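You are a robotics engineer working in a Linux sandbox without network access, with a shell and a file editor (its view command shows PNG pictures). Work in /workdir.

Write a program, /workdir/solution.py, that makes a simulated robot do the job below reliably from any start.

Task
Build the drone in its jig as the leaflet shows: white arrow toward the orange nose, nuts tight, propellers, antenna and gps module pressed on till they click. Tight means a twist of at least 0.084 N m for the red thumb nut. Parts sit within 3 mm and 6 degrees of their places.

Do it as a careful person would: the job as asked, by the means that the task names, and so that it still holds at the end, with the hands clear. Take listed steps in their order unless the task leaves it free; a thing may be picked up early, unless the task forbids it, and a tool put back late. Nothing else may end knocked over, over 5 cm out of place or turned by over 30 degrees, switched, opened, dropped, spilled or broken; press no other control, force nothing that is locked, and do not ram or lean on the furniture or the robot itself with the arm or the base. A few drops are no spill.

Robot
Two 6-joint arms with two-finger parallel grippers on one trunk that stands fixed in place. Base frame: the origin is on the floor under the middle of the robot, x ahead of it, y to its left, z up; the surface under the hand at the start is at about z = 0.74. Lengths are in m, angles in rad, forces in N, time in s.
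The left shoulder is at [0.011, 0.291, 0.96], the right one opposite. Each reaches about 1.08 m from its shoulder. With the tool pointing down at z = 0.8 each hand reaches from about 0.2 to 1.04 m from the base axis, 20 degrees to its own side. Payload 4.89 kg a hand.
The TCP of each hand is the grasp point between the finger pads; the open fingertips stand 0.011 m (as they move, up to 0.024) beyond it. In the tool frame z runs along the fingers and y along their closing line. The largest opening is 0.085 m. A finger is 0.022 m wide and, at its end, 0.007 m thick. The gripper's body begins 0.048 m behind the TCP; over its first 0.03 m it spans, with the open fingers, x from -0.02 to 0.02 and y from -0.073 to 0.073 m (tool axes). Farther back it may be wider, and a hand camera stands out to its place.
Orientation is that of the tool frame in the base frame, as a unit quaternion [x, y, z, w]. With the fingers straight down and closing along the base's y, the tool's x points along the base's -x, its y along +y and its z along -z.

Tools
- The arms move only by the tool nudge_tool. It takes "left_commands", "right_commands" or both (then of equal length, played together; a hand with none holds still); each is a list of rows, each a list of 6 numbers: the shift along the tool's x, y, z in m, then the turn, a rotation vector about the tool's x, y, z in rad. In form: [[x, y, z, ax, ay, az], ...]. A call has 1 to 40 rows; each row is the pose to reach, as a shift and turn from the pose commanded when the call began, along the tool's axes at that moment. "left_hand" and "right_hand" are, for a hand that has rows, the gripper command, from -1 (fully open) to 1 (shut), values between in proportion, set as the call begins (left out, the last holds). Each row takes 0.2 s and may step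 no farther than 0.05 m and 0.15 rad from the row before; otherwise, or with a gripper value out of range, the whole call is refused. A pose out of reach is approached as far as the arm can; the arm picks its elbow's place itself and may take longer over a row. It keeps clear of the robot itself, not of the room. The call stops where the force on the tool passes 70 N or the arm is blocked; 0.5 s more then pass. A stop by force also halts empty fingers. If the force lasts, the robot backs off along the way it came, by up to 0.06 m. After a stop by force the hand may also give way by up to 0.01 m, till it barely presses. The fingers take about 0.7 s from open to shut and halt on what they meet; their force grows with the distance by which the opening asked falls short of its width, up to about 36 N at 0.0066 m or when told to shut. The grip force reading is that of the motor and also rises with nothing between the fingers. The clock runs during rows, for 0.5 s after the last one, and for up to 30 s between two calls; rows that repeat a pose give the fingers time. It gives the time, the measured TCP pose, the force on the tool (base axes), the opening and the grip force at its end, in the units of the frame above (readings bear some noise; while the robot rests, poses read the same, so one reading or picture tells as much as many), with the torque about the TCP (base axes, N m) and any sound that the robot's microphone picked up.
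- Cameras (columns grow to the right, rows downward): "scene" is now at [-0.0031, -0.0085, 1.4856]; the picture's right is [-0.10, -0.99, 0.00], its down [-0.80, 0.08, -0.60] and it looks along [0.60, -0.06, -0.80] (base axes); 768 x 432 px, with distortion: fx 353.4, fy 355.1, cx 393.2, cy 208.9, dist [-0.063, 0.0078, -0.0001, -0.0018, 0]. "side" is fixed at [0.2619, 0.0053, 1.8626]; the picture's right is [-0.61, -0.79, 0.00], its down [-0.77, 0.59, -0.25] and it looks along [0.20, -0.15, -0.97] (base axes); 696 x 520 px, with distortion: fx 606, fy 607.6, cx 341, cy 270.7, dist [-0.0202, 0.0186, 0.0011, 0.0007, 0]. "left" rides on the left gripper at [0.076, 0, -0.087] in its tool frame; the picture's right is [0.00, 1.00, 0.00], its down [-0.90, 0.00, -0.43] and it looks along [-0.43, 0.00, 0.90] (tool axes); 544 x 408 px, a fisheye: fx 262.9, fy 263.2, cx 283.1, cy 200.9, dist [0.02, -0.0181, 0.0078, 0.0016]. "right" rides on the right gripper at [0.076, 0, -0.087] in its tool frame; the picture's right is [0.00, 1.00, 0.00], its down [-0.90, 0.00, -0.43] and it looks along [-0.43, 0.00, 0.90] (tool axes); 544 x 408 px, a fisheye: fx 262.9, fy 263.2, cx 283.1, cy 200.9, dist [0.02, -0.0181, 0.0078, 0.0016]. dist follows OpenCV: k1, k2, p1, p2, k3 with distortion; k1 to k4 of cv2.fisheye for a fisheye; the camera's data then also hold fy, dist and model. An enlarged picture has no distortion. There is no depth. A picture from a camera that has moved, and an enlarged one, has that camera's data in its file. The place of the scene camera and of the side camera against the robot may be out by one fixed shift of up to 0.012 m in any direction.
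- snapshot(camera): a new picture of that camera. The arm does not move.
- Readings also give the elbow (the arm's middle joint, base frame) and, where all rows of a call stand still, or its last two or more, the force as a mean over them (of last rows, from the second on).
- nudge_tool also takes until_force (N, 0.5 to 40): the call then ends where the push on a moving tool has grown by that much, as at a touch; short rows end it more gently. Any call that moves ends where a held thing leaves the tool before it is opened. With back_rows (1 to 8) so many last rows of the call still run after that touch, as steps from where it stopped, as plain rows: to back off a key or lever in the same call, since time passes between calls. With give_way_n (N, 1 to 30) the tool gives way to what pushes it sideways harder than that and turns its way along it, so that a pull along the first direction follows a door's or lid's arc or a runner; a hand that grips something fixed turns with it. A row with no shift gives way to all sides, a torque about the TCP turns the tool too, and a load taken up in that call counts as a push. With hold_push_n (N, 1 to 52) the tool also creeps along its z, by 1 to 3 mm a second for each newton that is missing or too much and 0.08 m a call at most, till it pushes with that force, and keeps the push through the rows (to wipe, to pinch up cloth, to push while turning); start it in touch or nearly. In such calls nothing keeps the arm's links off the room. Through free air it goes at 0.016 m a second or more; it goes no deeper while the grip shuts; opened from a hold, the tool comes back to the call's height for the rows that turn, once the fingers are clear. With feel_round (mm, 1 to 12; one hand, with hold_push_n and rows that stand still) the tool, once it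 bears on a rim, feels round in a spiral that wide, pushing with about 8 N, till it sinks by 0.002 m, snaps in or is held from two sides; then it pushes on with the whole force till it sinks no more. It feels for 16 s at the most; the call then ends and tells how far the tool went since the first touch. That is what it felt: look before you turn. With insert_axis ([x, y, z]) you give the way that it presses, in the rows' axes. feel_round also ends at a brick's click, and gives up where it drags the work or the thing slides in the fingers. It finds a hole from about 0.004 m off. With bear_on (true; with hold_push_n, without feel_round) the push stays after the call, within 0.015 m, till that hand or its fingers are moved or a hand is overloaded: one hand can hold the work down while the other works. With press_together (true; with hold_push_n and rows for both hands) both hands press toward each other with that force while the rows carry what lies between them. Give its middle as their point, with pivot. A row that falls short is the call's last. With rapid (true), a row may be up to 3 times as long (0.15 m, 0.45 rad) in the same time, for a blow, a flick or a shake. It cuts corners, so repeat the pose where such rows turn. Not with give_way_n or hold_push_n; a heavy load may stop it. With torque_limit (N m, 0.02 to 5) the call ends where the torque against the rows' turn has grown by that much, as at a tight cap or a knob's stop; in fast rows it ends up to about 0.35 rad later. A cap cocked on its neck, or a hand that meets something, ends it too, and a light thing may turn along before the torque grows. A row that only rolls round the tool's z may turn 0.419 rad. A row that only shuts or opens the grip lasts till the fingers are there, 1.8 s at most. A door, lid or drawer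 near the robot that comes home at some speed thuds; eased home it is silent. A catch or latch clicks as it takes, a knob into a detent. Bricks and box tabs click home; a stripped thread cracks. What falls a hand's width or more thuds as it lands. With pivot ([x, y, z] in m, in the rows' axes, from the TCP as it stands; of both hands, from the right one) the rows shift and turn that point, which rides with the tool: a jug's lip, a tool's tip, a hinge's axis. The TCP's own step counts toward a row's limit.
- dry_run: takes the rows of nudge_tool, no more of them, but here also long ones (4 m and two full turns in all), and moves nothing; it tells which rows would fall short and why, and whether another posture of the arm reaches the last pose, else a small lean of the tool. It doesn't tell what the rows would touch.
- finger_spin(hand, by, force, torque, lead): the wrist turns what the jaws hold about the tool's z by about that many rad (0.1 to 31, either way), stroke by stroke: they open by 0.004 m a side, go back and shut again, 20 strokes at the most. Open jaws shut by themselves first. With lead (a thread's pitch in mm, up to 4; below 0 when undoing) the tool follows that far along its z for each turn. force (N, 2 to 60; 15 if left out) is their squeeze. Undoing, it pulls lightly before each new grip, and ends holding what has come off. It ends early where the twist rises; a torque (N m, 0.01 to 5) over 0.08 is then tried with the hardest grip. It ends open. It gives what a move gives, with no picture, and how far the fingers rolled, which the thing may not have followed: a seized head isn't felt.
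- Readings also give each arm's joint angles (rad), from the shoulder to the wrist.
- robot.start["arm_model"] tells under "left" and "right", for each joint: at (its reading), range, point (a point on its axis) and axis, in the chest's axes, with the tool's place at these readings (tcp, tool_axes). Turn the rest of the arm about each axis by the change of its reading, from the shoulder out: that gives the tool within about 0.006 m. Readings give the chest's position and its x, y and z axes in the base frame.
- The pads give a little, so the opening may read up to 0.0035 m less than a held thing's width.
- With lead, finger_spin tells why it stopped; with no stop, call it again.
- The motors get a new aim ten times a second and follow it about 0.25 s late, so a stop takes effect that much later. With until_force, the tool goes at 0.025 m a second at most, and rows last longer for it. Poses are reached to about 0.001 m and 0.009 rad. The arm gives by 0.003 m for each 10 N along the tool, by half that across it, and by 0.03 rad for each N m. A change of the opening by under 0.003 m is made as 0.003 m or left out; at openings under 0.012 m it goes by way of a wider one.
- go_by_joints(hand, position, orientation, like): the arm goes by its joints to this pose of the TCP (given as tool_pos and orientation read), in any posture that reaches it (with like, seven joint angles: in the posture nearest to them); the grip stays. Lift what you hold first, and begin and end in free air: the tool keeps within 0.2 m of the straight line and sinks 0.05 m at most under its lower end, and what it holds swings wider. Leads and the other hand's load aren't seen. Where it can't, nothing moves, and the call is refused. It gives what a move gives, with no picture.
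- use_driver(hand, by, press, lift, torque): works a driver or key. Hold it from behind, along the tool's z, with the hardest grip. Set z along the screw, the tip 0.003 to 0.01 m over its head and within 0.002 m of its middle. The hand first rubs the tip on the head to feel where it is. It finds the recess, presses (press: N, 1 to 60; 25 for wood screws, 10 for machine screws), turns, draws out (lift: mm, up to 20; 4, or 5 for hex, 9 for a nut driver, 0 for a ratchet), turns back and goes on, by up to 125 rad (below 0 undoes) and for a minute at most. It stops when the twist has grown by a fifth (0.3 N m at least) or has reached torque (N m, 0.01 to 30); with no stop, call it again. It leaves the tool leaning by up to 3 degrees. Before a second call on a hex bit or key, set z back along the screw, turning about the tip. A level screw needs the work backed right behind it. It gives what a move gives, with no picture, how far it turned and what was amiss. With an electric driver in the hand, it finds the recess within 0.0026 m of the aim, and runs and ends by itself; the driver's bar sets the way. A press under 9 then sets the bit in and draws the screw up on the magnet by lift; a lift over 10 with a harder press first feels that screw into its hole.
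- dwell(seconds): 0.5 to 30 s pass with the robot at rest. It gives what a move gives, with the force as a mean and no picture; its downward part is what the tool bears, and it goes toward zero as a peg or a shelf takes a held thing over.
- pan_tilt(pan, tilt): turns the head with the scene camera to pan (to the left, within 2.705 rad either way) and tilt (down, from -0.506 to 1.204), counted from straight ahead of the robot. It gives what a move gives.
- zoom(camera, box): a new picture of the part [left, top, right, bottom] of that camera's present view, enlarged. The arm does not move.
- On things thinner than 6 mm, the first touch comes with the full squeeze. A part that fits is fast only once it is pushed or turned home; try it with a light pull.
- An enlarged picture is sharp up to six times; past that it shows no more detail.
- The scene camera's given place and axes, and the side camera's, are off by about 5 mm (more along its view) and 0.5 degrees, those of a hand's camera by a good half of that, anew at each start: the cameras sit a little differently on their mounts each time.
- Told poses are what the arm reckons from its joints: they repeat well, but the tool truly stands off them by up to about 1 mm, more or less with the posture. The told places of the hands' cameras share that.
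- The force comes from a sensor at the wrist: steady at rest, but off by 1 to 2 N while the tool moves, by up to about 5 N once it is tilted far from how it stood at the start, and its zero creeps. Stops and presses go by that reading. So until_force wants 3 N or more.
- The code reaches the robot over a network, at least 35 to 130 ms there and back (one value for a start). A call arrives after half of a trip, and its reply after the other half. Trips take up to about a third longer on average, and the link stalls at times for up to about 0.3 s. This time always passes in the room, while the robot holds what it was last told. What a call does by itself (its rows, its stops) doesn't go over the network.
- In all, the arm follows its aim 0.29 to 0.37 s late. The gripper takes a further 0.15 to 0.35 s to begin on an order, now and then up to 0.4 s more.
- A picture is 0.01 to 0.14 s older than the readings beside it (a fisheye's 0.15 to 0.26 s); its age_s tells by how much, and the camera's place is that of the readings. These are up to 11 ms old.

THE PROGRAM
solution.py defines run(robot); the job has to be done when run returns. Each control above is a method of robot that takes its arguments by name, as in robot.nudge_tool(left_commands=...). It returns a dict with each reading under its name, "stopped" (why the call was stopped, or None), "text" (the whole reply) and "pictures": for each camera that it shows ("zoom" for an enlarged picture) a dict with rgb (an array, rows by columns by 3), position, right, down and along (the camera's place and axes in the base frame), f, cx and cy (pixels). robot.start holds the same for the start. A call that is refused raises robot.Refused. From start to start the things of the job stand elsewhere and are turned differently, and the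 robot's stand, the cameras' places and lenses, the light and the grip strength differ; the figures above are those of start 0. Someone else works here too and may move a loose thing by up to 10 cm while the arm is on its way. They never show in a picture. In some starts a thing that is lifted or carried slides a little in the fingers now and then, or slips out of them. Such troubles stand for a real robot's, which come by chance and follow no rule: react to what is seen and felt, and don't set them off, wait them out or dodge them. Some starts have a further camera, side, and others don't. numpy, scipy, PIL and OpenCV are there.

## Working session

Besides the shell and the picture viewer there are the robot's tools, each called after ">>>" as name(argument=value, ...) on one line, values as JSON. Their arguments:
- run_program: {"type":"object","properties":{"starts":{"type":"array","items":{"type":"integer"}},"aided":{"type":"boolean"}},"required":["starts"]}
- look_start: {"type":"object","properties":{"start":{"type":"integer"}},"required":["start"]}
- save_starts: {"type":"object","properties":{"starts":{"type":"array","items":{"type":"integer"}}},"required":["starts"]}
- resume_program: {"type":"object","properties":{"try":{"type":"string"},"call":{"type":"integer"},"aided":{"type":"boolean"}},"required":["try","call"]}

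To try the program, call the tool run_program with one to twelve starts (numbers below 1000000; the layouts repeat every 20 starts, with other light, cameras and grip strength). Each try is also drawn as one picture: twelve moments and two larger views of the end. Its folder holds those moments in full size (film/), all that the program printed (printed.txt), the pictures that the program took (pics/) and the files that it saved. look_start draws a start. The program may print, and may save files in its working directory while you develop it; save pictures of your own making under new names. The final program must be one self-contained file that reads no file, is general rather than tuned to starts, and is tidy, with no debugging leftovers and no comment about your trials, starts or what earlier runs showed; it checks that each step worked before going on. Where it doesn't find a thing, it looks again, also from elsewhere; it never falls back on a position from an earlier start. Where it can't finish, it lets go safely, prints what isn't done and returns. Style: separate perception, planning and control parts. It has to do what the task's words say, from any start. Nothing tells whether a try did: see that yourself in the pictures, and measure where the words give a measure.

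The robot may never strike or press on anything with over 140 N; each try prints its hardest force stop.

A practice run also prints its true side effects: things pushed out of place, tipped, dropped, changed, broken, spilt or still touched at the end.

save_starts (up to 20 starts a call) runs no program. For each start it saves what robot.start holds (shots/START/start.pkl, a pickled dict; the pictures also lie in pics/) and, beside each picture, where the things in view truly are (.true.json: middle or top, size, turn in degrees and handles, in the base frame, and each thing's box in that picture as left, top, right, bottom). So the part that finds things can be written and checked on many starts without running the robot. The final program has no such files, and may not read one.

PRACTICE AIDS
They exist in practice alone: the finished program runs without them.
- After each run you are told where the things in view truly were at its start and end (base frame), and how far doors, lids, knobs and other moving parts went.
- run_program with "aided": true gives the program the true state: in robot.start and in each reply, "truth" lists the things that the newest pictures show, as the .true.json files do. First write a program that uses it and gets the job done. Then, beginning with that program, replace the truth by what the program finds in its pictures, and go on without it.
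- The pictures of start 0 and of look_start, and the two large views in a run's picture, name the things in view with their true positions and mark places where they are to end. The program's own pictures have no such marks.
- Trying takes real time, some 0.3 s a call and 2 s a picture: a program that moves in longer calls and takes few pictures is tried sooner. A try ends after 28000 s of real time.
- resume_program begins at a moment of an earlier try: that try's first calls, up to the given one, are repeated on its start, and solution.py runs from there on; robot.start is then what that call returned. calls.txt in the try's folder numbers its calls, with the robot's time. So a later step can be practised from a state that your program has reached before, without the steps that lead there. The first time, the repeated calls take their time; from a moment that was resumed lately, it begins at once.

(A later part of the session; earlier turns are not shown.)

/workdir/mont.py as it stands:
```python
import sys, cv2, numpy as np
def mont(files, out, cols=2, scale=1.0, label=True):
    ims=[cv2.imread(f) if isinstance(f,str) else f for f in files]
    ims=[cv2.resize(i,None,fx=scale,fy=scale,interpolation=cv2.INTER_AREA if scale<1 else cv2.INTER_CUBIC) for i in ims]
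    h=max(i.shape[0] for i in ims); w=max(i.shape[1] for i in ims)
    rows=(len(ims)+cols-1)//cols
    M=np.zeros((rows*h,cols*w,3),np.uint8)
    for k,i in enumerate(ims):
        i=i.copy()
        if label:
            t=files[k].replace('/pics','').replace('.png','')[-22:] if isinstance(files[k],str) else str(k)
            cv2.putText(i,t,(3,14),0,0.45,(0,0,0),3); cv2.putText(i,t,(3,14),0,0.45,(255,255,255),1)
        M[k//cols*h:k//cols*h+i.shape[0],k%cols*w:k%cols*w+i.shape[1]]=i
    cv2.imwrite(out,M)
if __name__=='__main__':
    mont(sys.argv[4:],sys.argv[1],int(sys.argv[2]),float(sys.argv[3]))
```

```bash
cd /workdir; cat src/c_perception.py src/d_control.py; cat dev/lib.py dev/t1.py dev/xlib.py
```

```text
# ======================================================================================
# Perception
# ======================================================================================

MAT_TINT = np.array([0.69, 0.86, 1.0], np.float32)
HUES = {        # middle and half width of the hue in degrees, least and greatest saturation
    "red": (0, 13, 0.30, 2), "orange": (24, 11, 0.50, 2), "tan": (29, 14, 0.22, 0.62),
    "yellow": (50, 10, 0.48, 2), "green": (132, 30, 0.20, 2), "teal": (177, 14, 0.30, 2),
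    "blue": (226, 18, 0.43, 2), "purple": (274, 26, 0.18, 2), "pink": (331, 15, 0.25, 2),
    "mat": (205, 16, 0.15, 0.47), "wood": (36, 14, 0.14, 0.62),
}


def ramp(value, middle, width):
    return np.clip((value - middle) / width + 0.5, 0, 1)


class View:
    """One picture with its camera; blind holds the gripper's solids in the base frame."""

    def __init__(self, picture, mount, tool, opening):
        self.rgb = np.asarray(picture["rgb"])
        self.size = np.array(self.rgb.shape[1::-1])
        self.focal = np.array([picture["f"], picture.get("fy", picture["f"])])
        self.centre = np.array([picture["cx"], picture["cy"]])
        self.fisheye = picture["dist"] if picture.get("model") == "fisheye" else None
        self.told = shift(*1000 * np.asarray(picture["position"]))
        axes = np.array([picture["right"], picture["down"], picture["along"]]).T
        self.told[:3, :3] = Rotation.from_matrix(axes).as_matrix()
        self.mount = mount
        self.tool, self.gripper = tool, gripper_solids(opening)
        self.cache = {}

    @property
    def pose(self):
        return self.told @ self.mount

    @property
    def eye(self):
        return self.pose[:3, 3]

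    def lens(self, local):
        """Pixels of points in the camera's axes."""
        if self.fisheye is None:
            return local[:, :2] / np.maximum(local[:, 2:], 1) * self.focal + self.centre
        off_axis = np.maximum(np.hypot(local[:, 0], local[:, 1]), 1e-9)
        angle = np.arctan2(off_axis, local[:, 2])
        angle = angle * np.polyval(np.r_[self.fisheye[::-1], 1], np.minimum(angle, 1.3) ** 2)
        return local[:, :2] * (angle / off_axis)[:, None] * self.focal + self.centre

    def project(self, points):
        return self.lens(apply(inverse(self.pose), np.atleast_2d(points)))

    def ray(self, pixel):
        return self.pose[:3, :3] @ np.r_[(pixel - self.centre) / self.focal, 1]

    def on_level(self, pixel, z):
        ray = self.ray(pixel)
        return self.eye + ray * (z - self.eye[2]) / ray[2]

    def depth(self, point):
        return apply(inverse(self.pose), point)[2]

    def covers(self, pixels, margin=2):
        return ((pixels >= margin) & (pixels <= self.size - 1 - margin)).all(axis=1)

    def cached(self, key, make):
        if key not in self.cache:
            self.cache[key] = make()
        return self.cache[key]

    def lab(self):
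        return self.cached("lab", lambda: cv2.GaussianBlur(
            cv2.cvtColor(self.rgb.astype(np.float32) / 255, cv2.COLOR_RGB2Lab), (0, 0), 0.9))

    def gain(self):
        """Channel gains that give the mat its true tint and a brightness of one."""
        sample = self.rgb[::6, ::6].astype(np.float32) / 255
        hue, saturation, value = cv2.split(cv2.cvtColor(sample, cv2.COLOR_RGB2HSV))
        mat = (hue > 190) & (hue < 222) & (saturation > 0.18) & (saturation < 0.5) & (value > 0.3)
        if mat.mean() < 0.04:
            return np.full(3, 1.3, np.float32)
        return MAT_TINT / np.median(sample[mat], axis=0)

    def hsv(self, step):
        small = cv2.resize(self.rgb[:self.size[1] // step * step, :self.size[0] // step * step],
                           tuple(self.size // step), interpolation=cv2.INTER_AREA)
        balanced = small.astype(np.float32) / 255 * self.cached("gain", self.gain)
        return cv2.split(cv2.cvtColor(balanced, cv2.COLOR_RGB2HSV))

    def blind(self, step):
        """Where the gripper hides the scene, in the picture reduced by step."""
        mask = np.zeros(tuple(self.size // step)[::-1], np.uint8)
        for solid in self.gripper:
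            fill_hull(mask, (self.project(apply(self.tool, solid.corners)) + 0.5) / step - 0.5, 1)
        return mask > 0

    def colour(self, name, step=1):
        """How much each pixel of the picture, reduced by step, has this colour (0 to 1)."""
        def make():
            hue, saturation, value = self.cached(("hsv", step), lambda: self.hsv(step))
            plain = 1 - ramp(saturation, 0.17, 0.10)
            if name == "grey":
                share = np.maximum(plain * (1 - ramp(value, 0.95, 0.2)), 1 - ramp(value, 0.30, 0.15))
            elif name == "silver":
                share = plain * ramp(value, 0.52, 0.2)
            elif name == "white":
                share = (1 - ramp(saturation, 0.22, 0.14)) * ramp(value, 0.72, 0.3)
            else:
                middle, width, least, most = HUES[name]
                share = ((1 - ramp(np.abs(wrap(hue - middle, 360)), width, 6)) * ramp(value, 0.16, 0.1)
                         * ramp(saturation, least, 0.12) * (1 - ramp(saturation, most, 0.12)))
            return (share * ~self.cached(("blind", step), lambda: self.blind(step))).astype(np.float32)
        return self.cached((name, step), make)


def fill_hull(image, pixels, value):
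    hull = cv2.convexHull(np.round(np.clip(pixels, -4000, 4000) * 8).astype(np.int32))
    cv2.fillConvexPoly(image, hull, value, cv2.LINE_8, 3)


def hidden(points, eye, place, solids):
    """Which points these solids, standing at place, hide from eye."""
    back = inverse(place)
    points, eye = apply(back, points), apply(back, eye)
    way = eye - points
    rise = np.where(np.abs(way[:, 2]) < 1e-6, 1e-6, way[:, 2])
    covered = np.zeros(len(points), bool)
    for solid in solids:
        middle = solid.outline.mean(axis=0)
        spokes = solid.outline - middle
        lengths = np.linalg.norm(spokes, axis=1, keepdims=True)
        a, b = (solid.bottom + 0.1 - points[:, 2]) / rise, (solid.top - 0.1 - points[:, 2]) / rise
        enter, leave = np.maximum(np.minimum(a, b), 0.002), np.minimum(np.maximum(a, b), 1)
        starts, ends = (points[:, :2] + way[:, :2] * t[:, None] for t in (enter, leave))
        near = np.linalg.norm((starts + ends) / 2 - middle, axis=1) < (
            lengths.max() + np.linalg.norm(ends - starts, axis=1) / 2)
        test = np.flatnonzero((leave > enter) & near & ~covered)
        if len(test) and solid.top - solid.bottom > 0.3:
            covered[test] = crosses(middle + spokes * (1 - 0.25 / lengths), starts[test], ends[test])
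    return covered


# Rough poses: slide a drawing of the part over the picture's colours.

def slide(view, shape, place, slack):
    """The best likeness of the part within slack of place, across the view, and that pose."""
    middle = apply(place, shape.key_point)
    depth = view.depth(middle)
    step = max(1, int(round(view.focal[0] / depth / (1.2 if shape.key_radius > 9 else 2.0))))
    scale = view.focal[0] / depth / step
    to_camera = inverse(view.pose) @ place
    outlines = [(view.lens(apply(to_camera, solid.corners)) + 0.5) / step - 0.5 for solid in shape.solids]
    rim, margin = max(2, int(3 * scale)), int(np.ceil(slack * scale))
    corner = np.floor(np.vstack(outlines).min(axis=0)).astype(int) - rim
    size = np.ceil(np.vstack(outlines).max(axis=0)).astype(int) + rim + 1 - corner
    if depth < 40 or size.max() > 600:
        return 0.0, place
    colours = list(dict.fromkeys(solid.colour for solid in shape.solids))
    drawing = np.zeros(size[::-1], np.uint8)
    layers = list(zip(shape.solids, outlines))
    for solid, outline in layers if inverse(to_camera)[2, 3] > 0 else layers[::-1]:
        fill_hull(drawing, outline - corner, 1 + colours.index(solid.colour))
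    around = (cv2.dilate(drawing, np.ones((2 * rim + 1,) * 2, np.uint8)) > 0) & (drawing == 0)
    window = np.array([[1, 0, corner[0] - margin], [0, 1, corner[1] - margin]], float)
    likeness, total = 0.0, 1e-9
    for index, colour in enumerate(colours):
        own = drawing == index + 1
        if colour is None or not own.any():
            continue
        weight = np.sqrt(own.sum()) * (1.5 if colour == shape.key_colour else 1)
        template = own / own.sum() - 0.8 * around / around.sum()
        patch = cv2.warpAffine(view.colour(colour, step), window, tuple(size + 2 * margin),
                               flags=cv2.INTER_NEAREST | cv2.WARP_INVERSE_MAP)
        likeness = likeness + weight * cv2.matchTemplate(patch, template.astype(np.float32), cv2.TM_CCORR)
        total += weight
    if np.ndim(likeness) == 0:
        return 0.0, place
    _, best, _, where = cv2.minMaxLoc(likeness)
    ray = view.ray(view.project(middle)[0] + (np.array(where) - margin) * step)
    return best / total, shift(*(view.eye + ray * depth - middle)) @ place


def turned_about(place, point, turn):
    """The pose turned by a rotation vector (base axes) about a point of the part."""
    pivot = apply(place, point)
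    return shift(*pivot) @ pose(turn=turn) @ shift(*-pivot) @ place


def polish(view, shape, likeness, place, free):
    """Climb to the best likeness by turning the part; if free, also by tipping it."""
    for angle in (0.1, 0.05, 0.025):
        turns = [place[:3, 2] * angle] if shape.symmetry else []
        turns += [place[:3, axis] * angle * 2 for axis in (0, 1) if free]
        for turn in turns:
            for sign in (1, -1):
                for _ in range(3):
                    tried = slide(view, shape, turned_about(place, shape.key_point, sign * turn), 3)
                    if tried[0] <= likeness + 0.002:
                        break
                    likeness, place = tried
    return likeness, place


def key_patches(view, shape, level):
    """Middles of the patches that have the part's telling colour and size, the clearest first."""
    z = level + shape.key_point[2]
    scale = view.focal[0] / view.depth(view.on_level(view.size / 2, z))
    step = max(1, int(shape.key_radius * scale / 5))
    share, radius = view.colour(shape.key_colour, step), shape.key_radius * scale / step
    peak = cv2.GaussianBlur(share, (0, 0), 0.7 * radius) - cv2.GaussianBlur(share, (0, 0), 1.8 * radius)
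    tops = (peak == cv2.dilate(peak, np.ones((int(radius) * 2 + 1,) * 2))) & (peak > 0.05)
    rows, columns = np.nonzero(tops)
    return [(peak[r, c], view.on_level((np.array([c, r]) + 0.5) * step - 0.5, z))
            for r, c in sorted(zip(rows, columns), key=lambda rc: -peak[rc])]


def recognise(view, shape, point, keep=1):
    """The likeliest poses of a part standing upright with its telling patch at point."""
    headings = np.arange(0, 2 * np.pi / shape.symmetry, np.pi / 12) if shape.symmetry else [0.0]
    tries = [slide(view, shape, shift(*point) @ spin(a) @ pitch(shape.leans[len(shape.leans) // 2])
                   @ shift(*-np.array(shape.key_point)), 0.6 * shape.key_radius) for a in headings]
    scores = np.array([likeness for likeness, _ in tries])
    peaks = np.flatnonzero((scores >= np.roll(scores, 1)) & (scores >= np.roll(scores, -1)))
    return [polish(view, shape, *tries[k], free=False) for k in sorted(peaks, key=lambda k: -scores[k])[:keep]]


# Exact poses: draw the part's edges onto the edges in the pictures.

@dataclass
class Fit:
    pose: np.ndarray
    support: float      # share of the visible edge points that lie on an edge of the picture
    seen: int           # number of visible edge points


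def edge_offsets(view, pixels, normals, scales, reach):
    """For each point, the offsets (mm) and strengths of the clearest edges across it."""
    span = int(2.5 * reach * np.median(scales)) + 3
    offsets = np.arange(-span, span + 0.1, 0.5)
    along = turned(normals, np.pi / 2)[:, None]
    line = (pixels[:, None] + offsets[:, None] * normals[:, None]).astype(np.float32)
    profile = sum(cv2.remap(view.lab(), (line + side * along).astype(np.float32), None, cv2.INTER_LINEAR,
                            borderMode=cv2.BORDER_REPLICATE) for side in (-1.5, 0, 1.5)) / 3
    slope = np.linalg.norm(profile[:, 2:] - profile[:, :-2], axis=2)
    before, here, after = slope[:, :-2], slope[:, 1:-1], slope[:, 2:]
    strength = np.where((here >= before) & (here > after) & (here > 0.8), here, 0)
    exact = offsets[2:-2] + 0.25 * (before - after) / np.minimum(before - 2 * here + after, -1e-6)
    best = np.argsort(-strength, axis=1)[:, :5]
    return (np.take_along_axis(exact, best, 1) / scales[:, None],
            np.minimum(np.take_along_axis(strength, best, 1), 8) ** 2)


def edge_terms(view, shape, place, shown, reach):
    """Edges found near the part's, and how a change of its pose or the camera's mount moves these."""
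    to_camera = inverse(view.pose) @ place
    points, tangents = (a[shown] for a in shape.edges(inverse(to_camera)[:3, 3]))
    local = apply(to_camera, points)
    pixels = view.lens(local)
    along = view.lens(apply(to_camera, points + 0.1 * tangents)) - pixels
    normals = turned(along / np.maximum(np.linalg.norm(along, axis=1, keepdims=True), 1e-9), np.pi / 2)
    offsets, strengths = edge_offsets(view, pixels, normals, view.focal[0] / local[:, 2], reach)
    pull = np.c_[normals, -(normals * local[:, :2]).sum(axis=1) / local[:, 2]]
    own = pull @ to_camera[:3, :3]
    return offsets, strengths, np.c_[own, np.cross(points - shape.middle, own), -pull, -np.cross(local, pull)]


def visible_edges(view, shape, place, others):
    points, tangents = shape.edges(apply(inverse(place), view.eye))
    points = apply(place, points)
    sight = points - view.eye
    end_on = np.abs((tangents @ place[:3, :3].T * sight).sum(axis=1)) > 0.97 * np.linalg.norm(sight, axis=1)
    shown = view.covers(view.project(points)) & ~end_on
    for where, solids in [(place, shape.solids), (view.tool, view.gripper), *others]:
        shown[shown] = ~hidden(points[shown], view.eye, where, solids)
    return shown


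def fit_edges(views, shape, guess, spread, reach=1.2, others=(), mount_spread=None):
    """The pose near guess at which the part's edges lie on those of the pictures.

    spread tells how far off guess may be (sideways, upward, in tilt, in heading); others are
    the poses and solids of things that may hide it.  With mount_spread, the mount of the views'
    camera is corrected as well.
    """
    doubt = np.r_[np.array(spread)[[0, 0, 1, 2, 2, 3]], np.repeat(mount_spread or (1e-6, 1e-8), 3)]
    firmness, moved, place = np.diag(doubt ** -2.0), np.zeros(12), guess
    stages = [r for r in (3.0, 2.0, 1.2, 0.8, 0.5, 0.35, 0.22, 0.15) if r <= reach]
    for stage, width in enumerate(stages):
        if stage in (0, len(stages) - 3):
            shown = [visible_edges(view, shape, place, others) for view in views]
        terms = [edge_terms(v, shape, place, s, width) for v, s in zip(views, shown) if s.any()]
        if not terms:
            return Fit(guess, 0.0, 0)
        offsets, strengths, slopes = (np.vstack(column) for column in zip(*terms))
        change = np.zeros(12)
        for _ in range(6):
            belief = strengths * np.exp(-0.5 * ((offsets - (slopes @ change)[:, None]) / width) ** 2)
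            belief /= belief.sum(axis=1, keepdims=True) + 3
            noise = max(0.3, width) ** 2
            change = np.linalg.solve((slopes.T * belief.sum(axis=1)) @ slopes / noise + firmness,
                                     slopes.T @ (belief * offsets).sum(axis=1) / noise - firmness @ moved)
        moved += change
        place = place @ shift(*shape.middle) @ twist(change[:6]) @ shift(*-shape.middle)
        for view in views if mount_spread else []:
            view.mount = view.mount @ twist(change[6:])
    on_edge = (np.abs(offsets - (slopes @ change)[:, None]) < 0.22) & (strengths > 1.5)
    return Fit(place, float(on_edge.any(axis=1).mean()), len(offsets))


# ======================================================================================
# Control
# ======================================================================================

class Hand:
    """One arm with its gripper and camera."""

    def __init__(self, rig, name):
        self.rig, self.name = rig, name
        self.arm = ArmModel(rig.robot.start, name)
        self.mount = np.eye(4)      # where the camera truly sits against its told place

    def reading(self, key):
        return self.rig.readings[f"{self.name}_{key}"]

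    @property
    def pose(self):
        matrix = shift(*1000 * np.array(self.reading("tool_pos")))
        matrix[:3, :3] = Rotation.from_quat(self.reading("orientation")).as_matrix()
        return matrix

    @property
    def opening(self):
        return 1000 * self.reading("grip_width")

    @property
    def force(self):
        return np.array(self.reading("ft_force"), float)

    @property
    def joints(self):
        return np.array(self.reading("joint angles"), float)

    def rows(self, poses):
        back = inverse(self.pose)
        return [(untwist(back @ p) * [1e-3, 1e-3, 1e-3, 1, 1, 1]).tolist() for p in poses]

    def play(self, poses, opening=None, **options):
        """One call that takes the tool through these poses."""
        options[f"{self.name}_commands"] = self.rows(poses)
        if opening is not None:
            options[f"{self.name}_hand"] = float(np.clip(1 - 2 * opening / MAX_OPENING, -1, 1))
        return self.rig.call("nudge_tool", **options)
# development only: loads the sources as one namespace
import glob,pickle,json,sys,time
sys.path.insert(0,'/workdir')
for _f in sorted(glob.glob('/workdir/src/[a-y]_*.py')): exec(compile(open(_f).read(),_f,'exec'),globals())
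from mont import mont
cv2.setNumThreads(1)
def tp(pr): 
    T=np.eye(4); T[:3,:3]=pr[1]; T[:3,3]=pr[0]*1000; return T
def draw(view,shape,place,others=(),im=None,k=1,solids=False):
    if im is None: im=cv2.resize(view.rgb[...,::-1],None,fx=k,fy=k,interpolation=cv2.INTER_CUBIC).copy()
    if solids:
        for s in shape.solids:
            h=cv2.convexHull(((view.project(apply(place,s.corners))+.5)*k-.5).astype(np.float32)); cv2.polylines(im,[(h*8).astype(np.int32)],True,(0,255,0),1,cv2.LINE_AA,3)
        return im
    sh=visible_edges(view,shape,place,others); P,_=shape.edges(apply(inverse(place),view.eye))
    for p in view.project(apply(place,P[sh])): cv2.circle(im,tuple((((p+.5)*k-.5)*16).astype(int)),int(14*k**.5),(0,255,0),-1,cv2.LINE_AA,4)
    return im
def draw_gripper(view,im,k=1):
    m=view.blind(1).astype(np.uint8); c,_=cv2.findContours(cv2.resize(m,None,fx=k,fy=k,interpolation=cv2.INTER_NEAREST),cv2.RETR_LIST,cv2.CHAIN_APPROX_SIMPLE); cv2.drawContours(im,c,-1,(0,255,255),1); return im
def show(T): return f"({T[0,3]:.2f},{T[1,3]:.2f},{T[2,3]:.2f} yaw {np.degrees(heading(T)):.2f} lean {np.degrees(lean(T)):.2f})"
from lib import *
mount=pickle.load(open('mount0.pkl','rb'))
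L2=pickle.load(open('/workdir/runs/005_start0/log.pkl','rb'))
ims=[]
for e in L2:
    if e[0]=='fingers' and round(e[3]*1000) in (85,42,17):
        v=View(e[1],mount,tp(e[2]),e[3]*1000); ims.append(draw_gripper(v,v.rgb[...,::-1].copy()))
mont(ims,'/tmp/a.png',3)
for s in range(4):
    L=pickle.load(open(f'/workdir/runs/006_start{s}/log.pkl','rb'))
    for h in ('left','right'):
        vs=[View(e[2],np.eye(4),tp(e[3]),85) for e in L if e[1]==h and e[0]!='survey']
        t=time.time()
        v=vs[-1]
        r=recognise(v,FRAME,key_patches(v,FRAME,750)[0][1])[0]
        ps=[]
        for v in vs[:4]:
            l,p=slide(v,FRAME,r[1],8); l,p=polish(v,FRAME,l,p,False)
            f=fit_edges([v],FRAME,p,(3,3,.03,.05)); ps.append(f)
        from scipy.optimize import least_squares
        def res(x): return np.concatenate([untwist(inverse(ps[0].pose@twist(x[:6]))@v.told@twist(x[6:])@inverse(v.told)@f.pose)*[1,1,.5,100,100,200] for v,f in zip(vs,ps)]+[x[6:]*[.03,.03,.03,15,15,15]])
        x=least_squares(res,np.zeros(12)).x
        for v in vs: v.mount=twist(x[6:])
        f=fit_edges(vs[:4],FRAME,ps[0].pose@twist(x[:6]),(3,3,.002,.05),0.5,mount_spread=(3,.006))
        vs[4].mount=vs[0].mount
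        print(s,h,'like %.2f'%r[0],[round(p.support,2) for p in ps],show(f.pose),round(f.support,2),untwist(vs[0].mount).round(4),'t%.2f'%(time.time()-t))
        print('    ',[(fit_edges([v],FRAME,f.pose,(1,.3,.002,.02)).pose[:3,3]-f.pose[:3,3]).round(2).tolist() for v in vs], (inverse(vs[0].tool)@vs[0].told)[:3,3].round(1))
import numpy as np, cv2, time, pickle, os
from scipy.spatial.transform import Rotation as Rot
DOWN=np.array([[-1.,0,0],[0,1,0],[0,0,-1]])
def Rz(a): return Rot.from_rotvec([0,0,a]).as_matrix()
def Ry(a): return Rot.from_rotvec([0,a,0]).as_matrix()
def Rx(a): return Rot.from_rotvec([a,0,0]).as_matrix()
class X:
    def __init__(s,robot):
        s.robot=robot; s.r=robot.start; s.log=[]
    def pose(s,h):
        return np.array(s.r[h+'_tool_pos']),Rot.from_quat(s.r[h+'_orientation']).as_matrix()
    def move(s,h,p,R=None,step=0.045,astep=0.14,**kw):
        p0,R0=s.pose(h)
        if R is None: R=R0
        d=R0.T@(np.array(p)-p0); w=Rot.from_matrix(R0.T@R).as_rotvec()
        n=int(max(1,np.ceil(np.linalg.norm(d)/step),np.ceil(np.linalg.norm(w)/astep)))
        rows=[[float(v) for v in np.r_[d,w]*(k+1)/n] for k in range(n)]
        s.r=s.robot.nudge_tool(**{h+'_commands':rows},**kw)
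        return s.r
    def proj(s,h,P):
        p,R=s.pose(h)
        q=R.T@(np.array(P)-p)-np.array([0.076,0,-0.087])
        c=np.array([q[1],-0.902*q[0]-0.4316*q[2],-0.4316*q[0]+0.902*q[2]])
        r=np.hypot(c[0],c[1]); th=np.arctan2(r,c[2])
        td=th*(1+0.02*th**2-0.0181*th**4+0.0078*th**6+0.0016*th**8)
        return np.array([283.1+262.9*td*c[0]/r,200.9+263.2*td*c[1]/r])
    def zoom(s,h,P,k=4,tag=''):
        u,v=s.proj(h,P); w=272/k; hh=204/k
        r=s.robot.zoom(camera=h,box=[float(u-w),float(v-hh),float(u+w),float(v+hh)])
        s.log.append((tag,r['pictures']['zoom'],s.pose(h)))
        return r
    def save(s,name='log.pkl'): pickle.dump(s.log,open(name,'wb'))
```

View /workdir/start0/pics/000_scene.png

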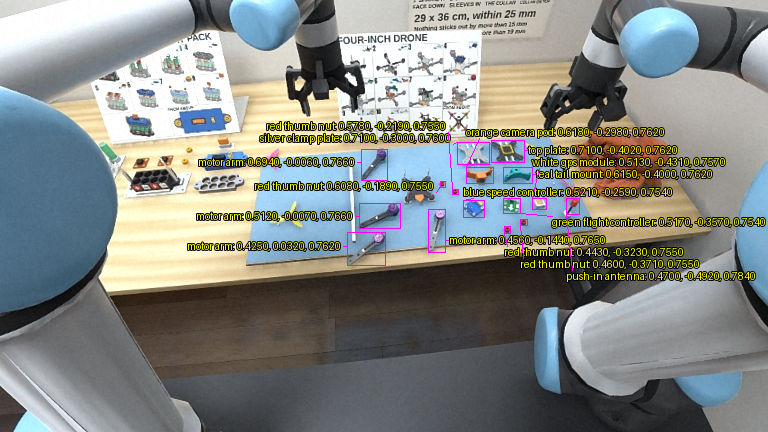

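```bash
cd /workdir; ls runs/*/ | head -80; ls runs/002_start0/pics | head -30; ls shots/0 shots/0/pics; python3 - <<'E'
import pickle,json
s=pickle.load(open('shots/0/start.pkl','rb'))
print(s.keys())
print(json.dumps(s['arm_model'])[:2500])
print(s['pictures'].keys(), {k:(v if k!='rgb' else v.shape) for k,v in s['pictures']['left'].items()})
t=json.load(open('shots/0/pics/000_scene.true.json'))
print(json.dumps(t)[:3000])
E
```

```text
runs/002_start0/:
calls.txt
film
film.png
pics
printed.txt
solution.py

runs/003_start0/:
calls.txt
film
film.png
pics
printed.txt
solution.py

runs/004_start0/:
calls.txt
film
film.png
log.pkl
pics
printed.txt
solution.py

runs/005_start0/:
calls.txt
film
film.png
log.pkl
pics
printed.txt
solution.py

runs/006_start0/:
calls.txt
film
film.png
log.pkl
pics
printed.txt
solution.py

runs/006_start1/:
calls.txt
film
film.png
log.pkl
pics
printed.txt
solution.py

runs/006_start2/:
calls.txt
film
film.png
log.pkl
pics
printed.txt
solution.py

runs/006_start3/:
calls.txt
film
film.png
log.pkl
pics
printed.txt
solution.py

runs/007_start0/:
calls.txt
film
film.png
pics
printed.txt
solution.py
000_left.json
000_left.png
000_right.json
000_right.png
000_scene.json
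000_scene.png
000_side.json
000_side.png
001_zoom.json
001_zoom.png
002_zoom.json
002_zoom.png
003_zoom.json
003_zoom.png
004_zoom.json
004_zoom.png
005_zoom.json
005_zoom.png
006_zoom.json
006_zoom.png
007_zoom.json
007_zoom.png
008_zoom.json
008_zoom.png
009_zoom.json
009_zoom.png
010_zoom.json
010_zoom.png
011_zoom.json
011_zoom.png
shots/0:
pics
start.pkl

shots/0/pics:
000_left.json
000_left.png
000_left.true.json
000_right.json
000_right.png
000_right.true.json
000_scene.json
000_scene.png
000_scene.true.json
000_side.json
000_side.png
000_side.true.json
dict_keys(['stopped', 'text', 'clock', 'left_tool_pos', 'left_orientation', 'left_ft_force', 'left_wrist_torque', 'left_grip_width', 'left_grasp_force', 'left_joint angles', 'left_elbow', 'right_tool_pos', 'right_orientation', 'right_ft_force', 'right_wrist_torque', 'right_grip_width', 'right_grasp_force', 'right_joint angles', 'right_elbow', 'chest position', 'chest axes', 'head pan, tilt', 'pictures', 'arm_model'])
{"left": {"at": [0.36547, 0.33859, 0.0, 1.42942, 1.76854, 1.57045, 0.36565], "range": [[-2.96706, 2.96706], [-1.65806, 1.95477], [0.0, 0.0], [0.03491, 2.86234], [-1.15192, 4.76475], [-2.96706, 2.96706], [-3.05433, 3.05433]], "point": [[0.06, 0.42, 0.0], [0.0107, 0.2911, 0.0], [0.0107, 0.2911, 0.0], [0.1893, 0.363, 0.4009], [0.5483, 0.2257, 0.3241], [0.503, 0.107, 0.3241], [0.5964, 0.0713, 0.2241]], "axis": [[0.0, 0.0, -1.0], [0.3573, 0.934, 0.0], [0.0, 0.0, 0.0], [0.3573, 0.934, 0.0], [-0.3573, -0.934, 0.0], [0.934, -0.3573, 0.0005], [-0.0003, 0.0004, 1.0]], "slides": [false, false, false, false, false, false, false], "tcp": [0.5964, 0.0712, 0.0821], "tool_axes": [[-1.0, -0.0003, -0.0003], [-0.0003, 1.0, -0.0004], [0.0003, -0.0004, -1.0]]}, "right": {"at": [-0.2714, -0.148, 0.0, 1.98531, 1.8387, 1.57307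, -0.2721], "range": [[-2.96706, 2.96706], [-1.65806, 1.95477], [0.0, 0.0], [0.03491, 2.86234], [-1.15192, 4.76475], [-2.96706, 2.96706], [-3.05433, 3.05433]], "point": [[0.06, -0.42, 0.0], [0.097, -0.2871, 0.0], [0.097, -0.2871, 0.0], [0.0015, -0.3965, 0.4204], [0.3658, -0.4978, 0.3171], [0.3999, -0.3755, 0.3171], [0.4963, -0.4025, 0.2172]], "axis": [[0.0, 0.0, 1.0], [0.268, 0.9634, 0.0], [0.0, 0.0, 0.0], [0.268, 0.9634, 0.0], [-0.268, -0.9634, 0.0], [-0.9634, 0.268, -0.0012], [0.0005, -0.0026, -1.0]], "slides": [false, false, false, false, false, false, false], "tcp": [0.4963, -0.4029, 0.0752], "tool_axes": [[-1.0, -0.0007, -0.0005], [-0.0007, 1.0, -0.0026], [0.0005, -0.0026, -1.0]]}}
dict_keys(['scene', 'right', 'left', 'side']) {'position': array([0.52  , 0.0729, 1.1291]), 'right': array([-1.5e-03,  1.0e+00,  5.0e-04]), 'down': array([0.902 , 0.0011, 0.4316]), 'along': array([ 0.4316,  0.001 , -0.902 ]), 'f': 262.9, 'cx': 283.1, 'cy': 200.9, 'fy': 263.2, 'dist': array([ 0.02  , -0.0181,  0.0078,  0.0016]), 'model': 'fisheye', 'age_s': 0.244, 'rgb': (408, 544, 3)}
{"time_s": 0.0, "things": [{"name": "motor arm", "centre": [0.425, 0.032, 0.762], "size": [0.112, 0.026, 0.042], "yaw": -60.0, "tilt": 21, "foot_top_z": [0.725, 0.799], "box": [347, 232, 385, 265]}, {"name": "motor arm", "centre": [0.456, -0.144, 0.765], "size": [0.112, 0.026, 0.042], "yaw": -24.0, "tilt": 10, "foot_top_z": [0.734, 0.796], "box": [428, 209, 445, 252]}, {"name": "motor arm", "centre": [0.512, -0.007, 0.766], "size": [0.112, 0.026, 0.042], "yaw": -71.0, "tilt": 8, "foot_top_z": [0.737, 0.795], "box": [359, 203, 400, 228]}, {"name": "motor arm", "centre": [0.694, -0.006, 0.766], "size": [0.112, 0.026, 0.042], "yaw": -40.0, "tilt": 8, "foot_top_z": [0.737, 0.795], "box": [361, 149, 387, 180]}, {"name":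 "silver clamp plate", "centre": [0.71, -0.3, 0.76], "size": [0.08, 0.08, 0.002], "yaw": -90.0, "tilt": 0, "foot_top_z": [0.759, 0.761], "box": [457, 142, 489, 164]}, {"name": "blue speed controller", "centre": [0.521, -0.259, 0.754], "size": [0.042, 0.05, 0.009], "yaw": -147.0, "tilt": 0, "foot_top_z": [0.75, 0.759], "box": [463, 200, 484, 217]}, {"name": "green flight controller", "centre": [0.517, -0.357, 0.754], "size": [0.038, 0.038, 0.009], "yaw": -113.0, "tilt": 0, "foot_top_z": [0.75, 0.759], "box": [503, 198, 520, 213]}, {"name": "orange camera pod", "centre": [0.618, -0.298, 0.762], "size": [0.074, 0.041, 0.024], "yaw": -90.0, "tilt": 0, "foot_top_z": [0.75, 0.774], "box": [466, 167, 493, 183]}, {"name": "teal tail mount", "centre": [0.615, -0.4, 0.762], "size": [0.074, 0.033, 0.024], "yaw": -90.0, "tilt": 0, "foot_top_z": [0.75, 0.774], "box": [503, 167, 532, 183]}, {"name": "top plate", "centre": [0.71, -0.402, 0.762], "size": [0.08, 0.08, 0.007], "yaw": -90.0, "tilt": 0, "foot_top_z": [0.759, 0.766], "box": [491, 140, 524, 162]}, {"name": "red thumb nut", "centre": [0.608, -0.189, 0.755], "size": [0.013, 0.013, 0.011], "yaw": -61.0, "tilt": 0, "foot_top_z": [0.75, 0.761], "box": [440, 181, 445, 187]}, {"name": "red thumb nut", "centre": [0.443, -0.323, 0.755], "size": [0.013, 0.013, 0.011], "yaw": -113.0, "tilt": 0, "foot_top_z": [0.75, 0.761], "box": [504, 226, 510, 233]}, {"name": "red thumb nut", "centre": [0.46, -0.371, 0.755], "size": [0.013, 0.013, 0.011], "yaw": -90.0, "tilt": 0, "foot_top_z": [0.75, 0.761], "box": [520, 219, 527, 225]}, {"name": "red thumb nut", "centre": [0.578, -0.219, 0.755], "size": [0.013, 0.013, 0.011], "yaw": 23.0, "tilt": 0, "foot_top_z": [0.75, 0.761], "box": [452, 189, 458, 194]}, {"name": "white gps module", "centre": [0.513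, -0.431, 0.757], "size": [0.025, 0.025, 0.014], "yaw": -88.0, "tilt": 0, "foot_top_z": [0.75, 0.764], "box": [532, 198, 546, 209]}, {"name": "push-in antenna", "centre": [0.47, -0.492, 0.784], "size": [0.016, 0.016, 0.068], "yaw": -90.0, "tilt": 0, "foot_top_z": [0.75, 0.818], "box": [566, 198, 579, 214]}]}
```

```bash
cd /workdir; cat runs/002_start0/calls.txt | head -40; python3 mont.py /tmp/a.png 4 0.5 runs/002_start0/pics/0{01,02,03,04,05,06,07,08,09,10,11}_zoom.png; ls runs/003_start0/pics
```

```text
1 0.1 s zoom
2 0.2 s zoom
3 0.2 s zoom
4 0.3 s zoom
5 0.4 s zoom
6 0.5 s zoom
7 0.6 s zoom
8 0.7 s zoom
9 0.8 s zoom
10 0.9 s zoom
11 0.9 s zoom
12 1.0 s zoom
13 1.1 s zoom
14 1.2 s zoom
000_left.json
000_left.png
000_right.json
000_right.png
000_scene.json
000_scene.png
000_side.json
000_side.png
002_zoom.json
002_zoom.png
003_zoom.json
003_zoom.png
004_zoom.json
004_zoom.png
005_zoom.json
005_zoom.png
006_zoom.json
006_zoom.png
007_zoom.json
007_zoom.png
009_right.json
009_right.png
010_zoom.json
010_zoom.png
011_zoom.json
011_zoom.png
012_zoom.json
012_zoom.png
013_zoom.json
013_zoom.png
```

View /tmp/a.png

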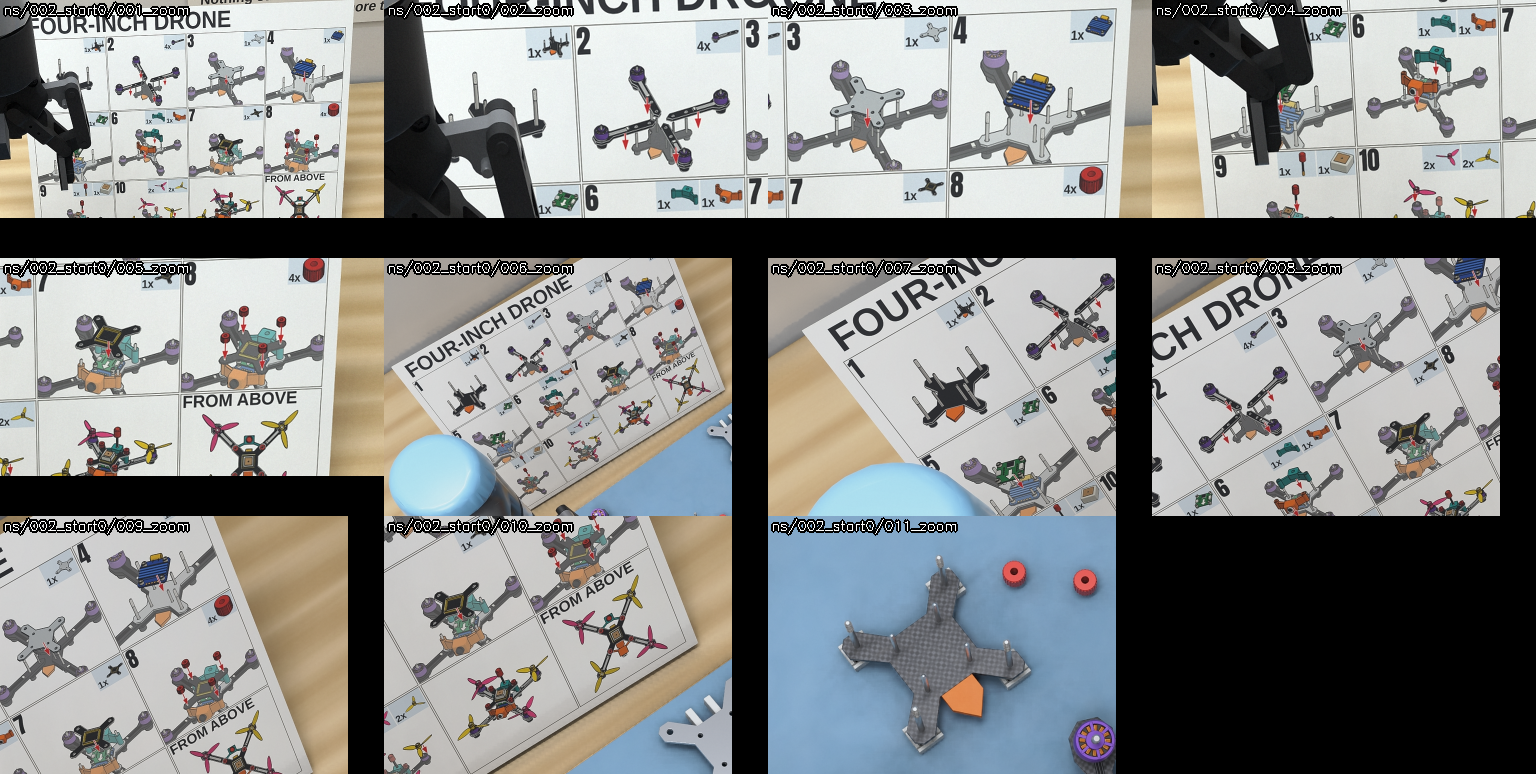

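```bash
cd /workdir/dev; cat > v1.py <<'E'
from lib import *
ims=[]
for s in (0,1):
    L=pickle.load(open(f'/workdir/runs/006_start{s}/log.pkl','rb'))
    for e in L:
        if e[0]=='survey': ims.append(e[2]['rgb'][...,::-1].copy())
mont(ims,'/tmp/a.png',4,0.8)
ims=[]
for s in range(0,8):
    st=pickle.load(open(f'/workdir/shots/{s}/start.pkl','rb'))
    for h in ('left','right'): ims.append(st['pictures'][h]['rgb'][...,::-1].copy())
mont(ims,'/tmp/b.png',4,0.7)
E
python3 v1.py; cat ../mont.py; cat ../runs/006_start0/solution.py | head -60
```

```text
import sys, cv2, numpy as np
def mont(files, out, cols=2, scale=1.0, label=True):
    ims=[cv2.imread(f) if isinstance(f,str) else f for f in files]
    ims=[cv2.resize(i,None,fx=scale,fy=scale,interpolation=cv2.INTER_AREA if scale<1 else cv2.INTER_CUBIC) for i in ims]
    h=max(i.shape[0] for i in ims); w=max(i.shape[1] for i in ims)
    rows=(len(ims)+cols-1)//cols
    M=np.zeros((rows*h,cols*w,3),np.uint8)
    for k,i in enumerate(ims):
        i=i.copy()
        if label:
            t=files[k].replace('/pics','').replace('.png','')[-22:] if isinstance(files[k],str) else str(k)
            cv2.putText(i,t,(3,14),0,0.45,(0,0,0),3); cv2.putText(i,t,(3,14),0,0.45,(255,255,255),1)
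        M[k//cols*h:k//cols*h+i.shape[0],k%cols*w:k%cols*w+i.shape[1]]=i
    cv2.imwrite(out,M)
if __name__=='__main__':
    mont(sys.argv[4:],sys.argv[1],int(sys.argv[2]),float(sys.argv[3]))
import numpy as np, cv2, time, pickle, os
from scipy.spatial.transform import Rotation as Rot
DOWN=np.array([[-1.,0,0],[0,1,0],[0,0,-1]])
def Rz(a): return Rot.from_rotvec([0,0,a]).as_matrix()
def Ry(a): return Rot.from_rotvec([0,a,0]).as_matrix()
def Rx(a): return Rot.from_rotvec([a,0,0]).as_matrix()
class X:
    def __init__(s,robot):
        s.robot=robot; s.r=robot.start; s.log=[]
    def pose(s,h):
        return np.array(s.r[h+'_tool_pos']),Rot.from_quat(s.r[h+'_orientation']).as_matrix()
    def move(s,h,p,R=None,step=0.045,astep=0.14,**kw):
        p0,R0=s.pose(h)
        if R is None: R=R0
        d=R0.T@(np.array(p)-p0); w=Rot.from_matrix(R0.T@R).as_rotvec()
        n=int(max(1,np.ceil(np.linalg.norm(d)/step),np.ceil(np.linalg.norm(w)/astep)))
        rows=[[float(v) for v in np.r_[d,w]*(k+1)/n] for k in range(n)]
        s.r=s.robot.nudge_tool(**{h+'_commands':rows},**kw)
        return s.r
    def proj(s,h,P):
        p,R=s.pose(h)
        q=R.T@(np.array(P)-p)-np.array([0.076,0,-0.087])
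        c=np.array([q[1],-0.902*q[0]-0.4316*q[2],-0.4316*q[0]+0.902*q[2]])
        r=np.hypot(c[0],c[1]); th=np.arctan2(r,c[2])
        td=th*(1+0.02*th**2-0.0181*th**4+0.0078*th**6+0.0016*th**8)
        return np.array([283.1+262.9*td*c[0]/r,200.9+263.2*td*c[1]/r])
    def zoom(s,h,P,k=4,tag=''):
        u,v=s.proj(h,P); w=272/k; hh=204/k
        r=s.robot.zoom(camera=h,box=[float(u-w),float(v-hh),float(u+w),float(v+hh)])
        s.log.append((tag,r['pictures']['zoom'],s.pose(h)))
        return r
    def save(s,name='log.pkl'): pickle.dump(s.log,open(name,'wb'))
def shot(x,h,box,tag):
    r=x.robot.zoom(camera=h,box=[float(b) for b in box]); x.log.append((tag,h,r['pictures']['zoom'],x.pose(h),x.r[h+'_grip_width']))
def view(x,h,P,yaw,tilt,off,tag):
    R=Rz(yaw)@Ry(-tilt)@DOWN
    p=np.array(P)-R@np.array(off)
    x.move(h,p,R,step=0.1,astep=0.35,rapid=True)
    x.r=x.robot.dwell(seconds=0.5)
    u,v=x.proj(h,P); w=88
    shot(x,h,[u-w,v-w,u+w,v+w],tag)
def run(robot):
    T0=time.time()
    x=X(robot)
    c=[t for t in robot.start['truth'] if 'clamp' in t['name']][0]['centre']
    J=np.array([c[0]-0.1152,c[1]+0.1806,0.775])
    for h,s in (('left',1),('right',-1)):
        x.move(h,[J[0]-0.005,J[1]+s*0.25,1.09],DOWN,step=0.1,astep=0.35,rapid=True)
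    x.r=robot.dwell(seconds=0.5)
    for h in ('left','right'):
        shot(x,h,[100,15,315,250],'survey'); shot(x,h,[251,15,466,250],'survey')
    for h,s in (('left',1),('right',-1)):
        o='right' if h=='left' else 'left'
        x.move(o,[J[0]-0.1,J[1]-s*0.38,1.05],DOWN,step=0.1,astep=0.35,rapid=True)
        x.move(h,J+[0,0,0.15],DOWN,step=0.1,astep=0.35,rapid=True)
        view(x,h,J,-1.6,0,[0.04,0.04,0.09],'cal')
        view(x,h,J,0,0.4,[0.02,0,0.10],'cal')
        view(x,h,J,0,-0.35,[0.0,0,0.10],'cal')
        view(x,h,J,1.6,0,[0.04,-0.04,0.09],'cal')
        view(x,h,J,0,0,[0.02,0,0.08],'val')
```

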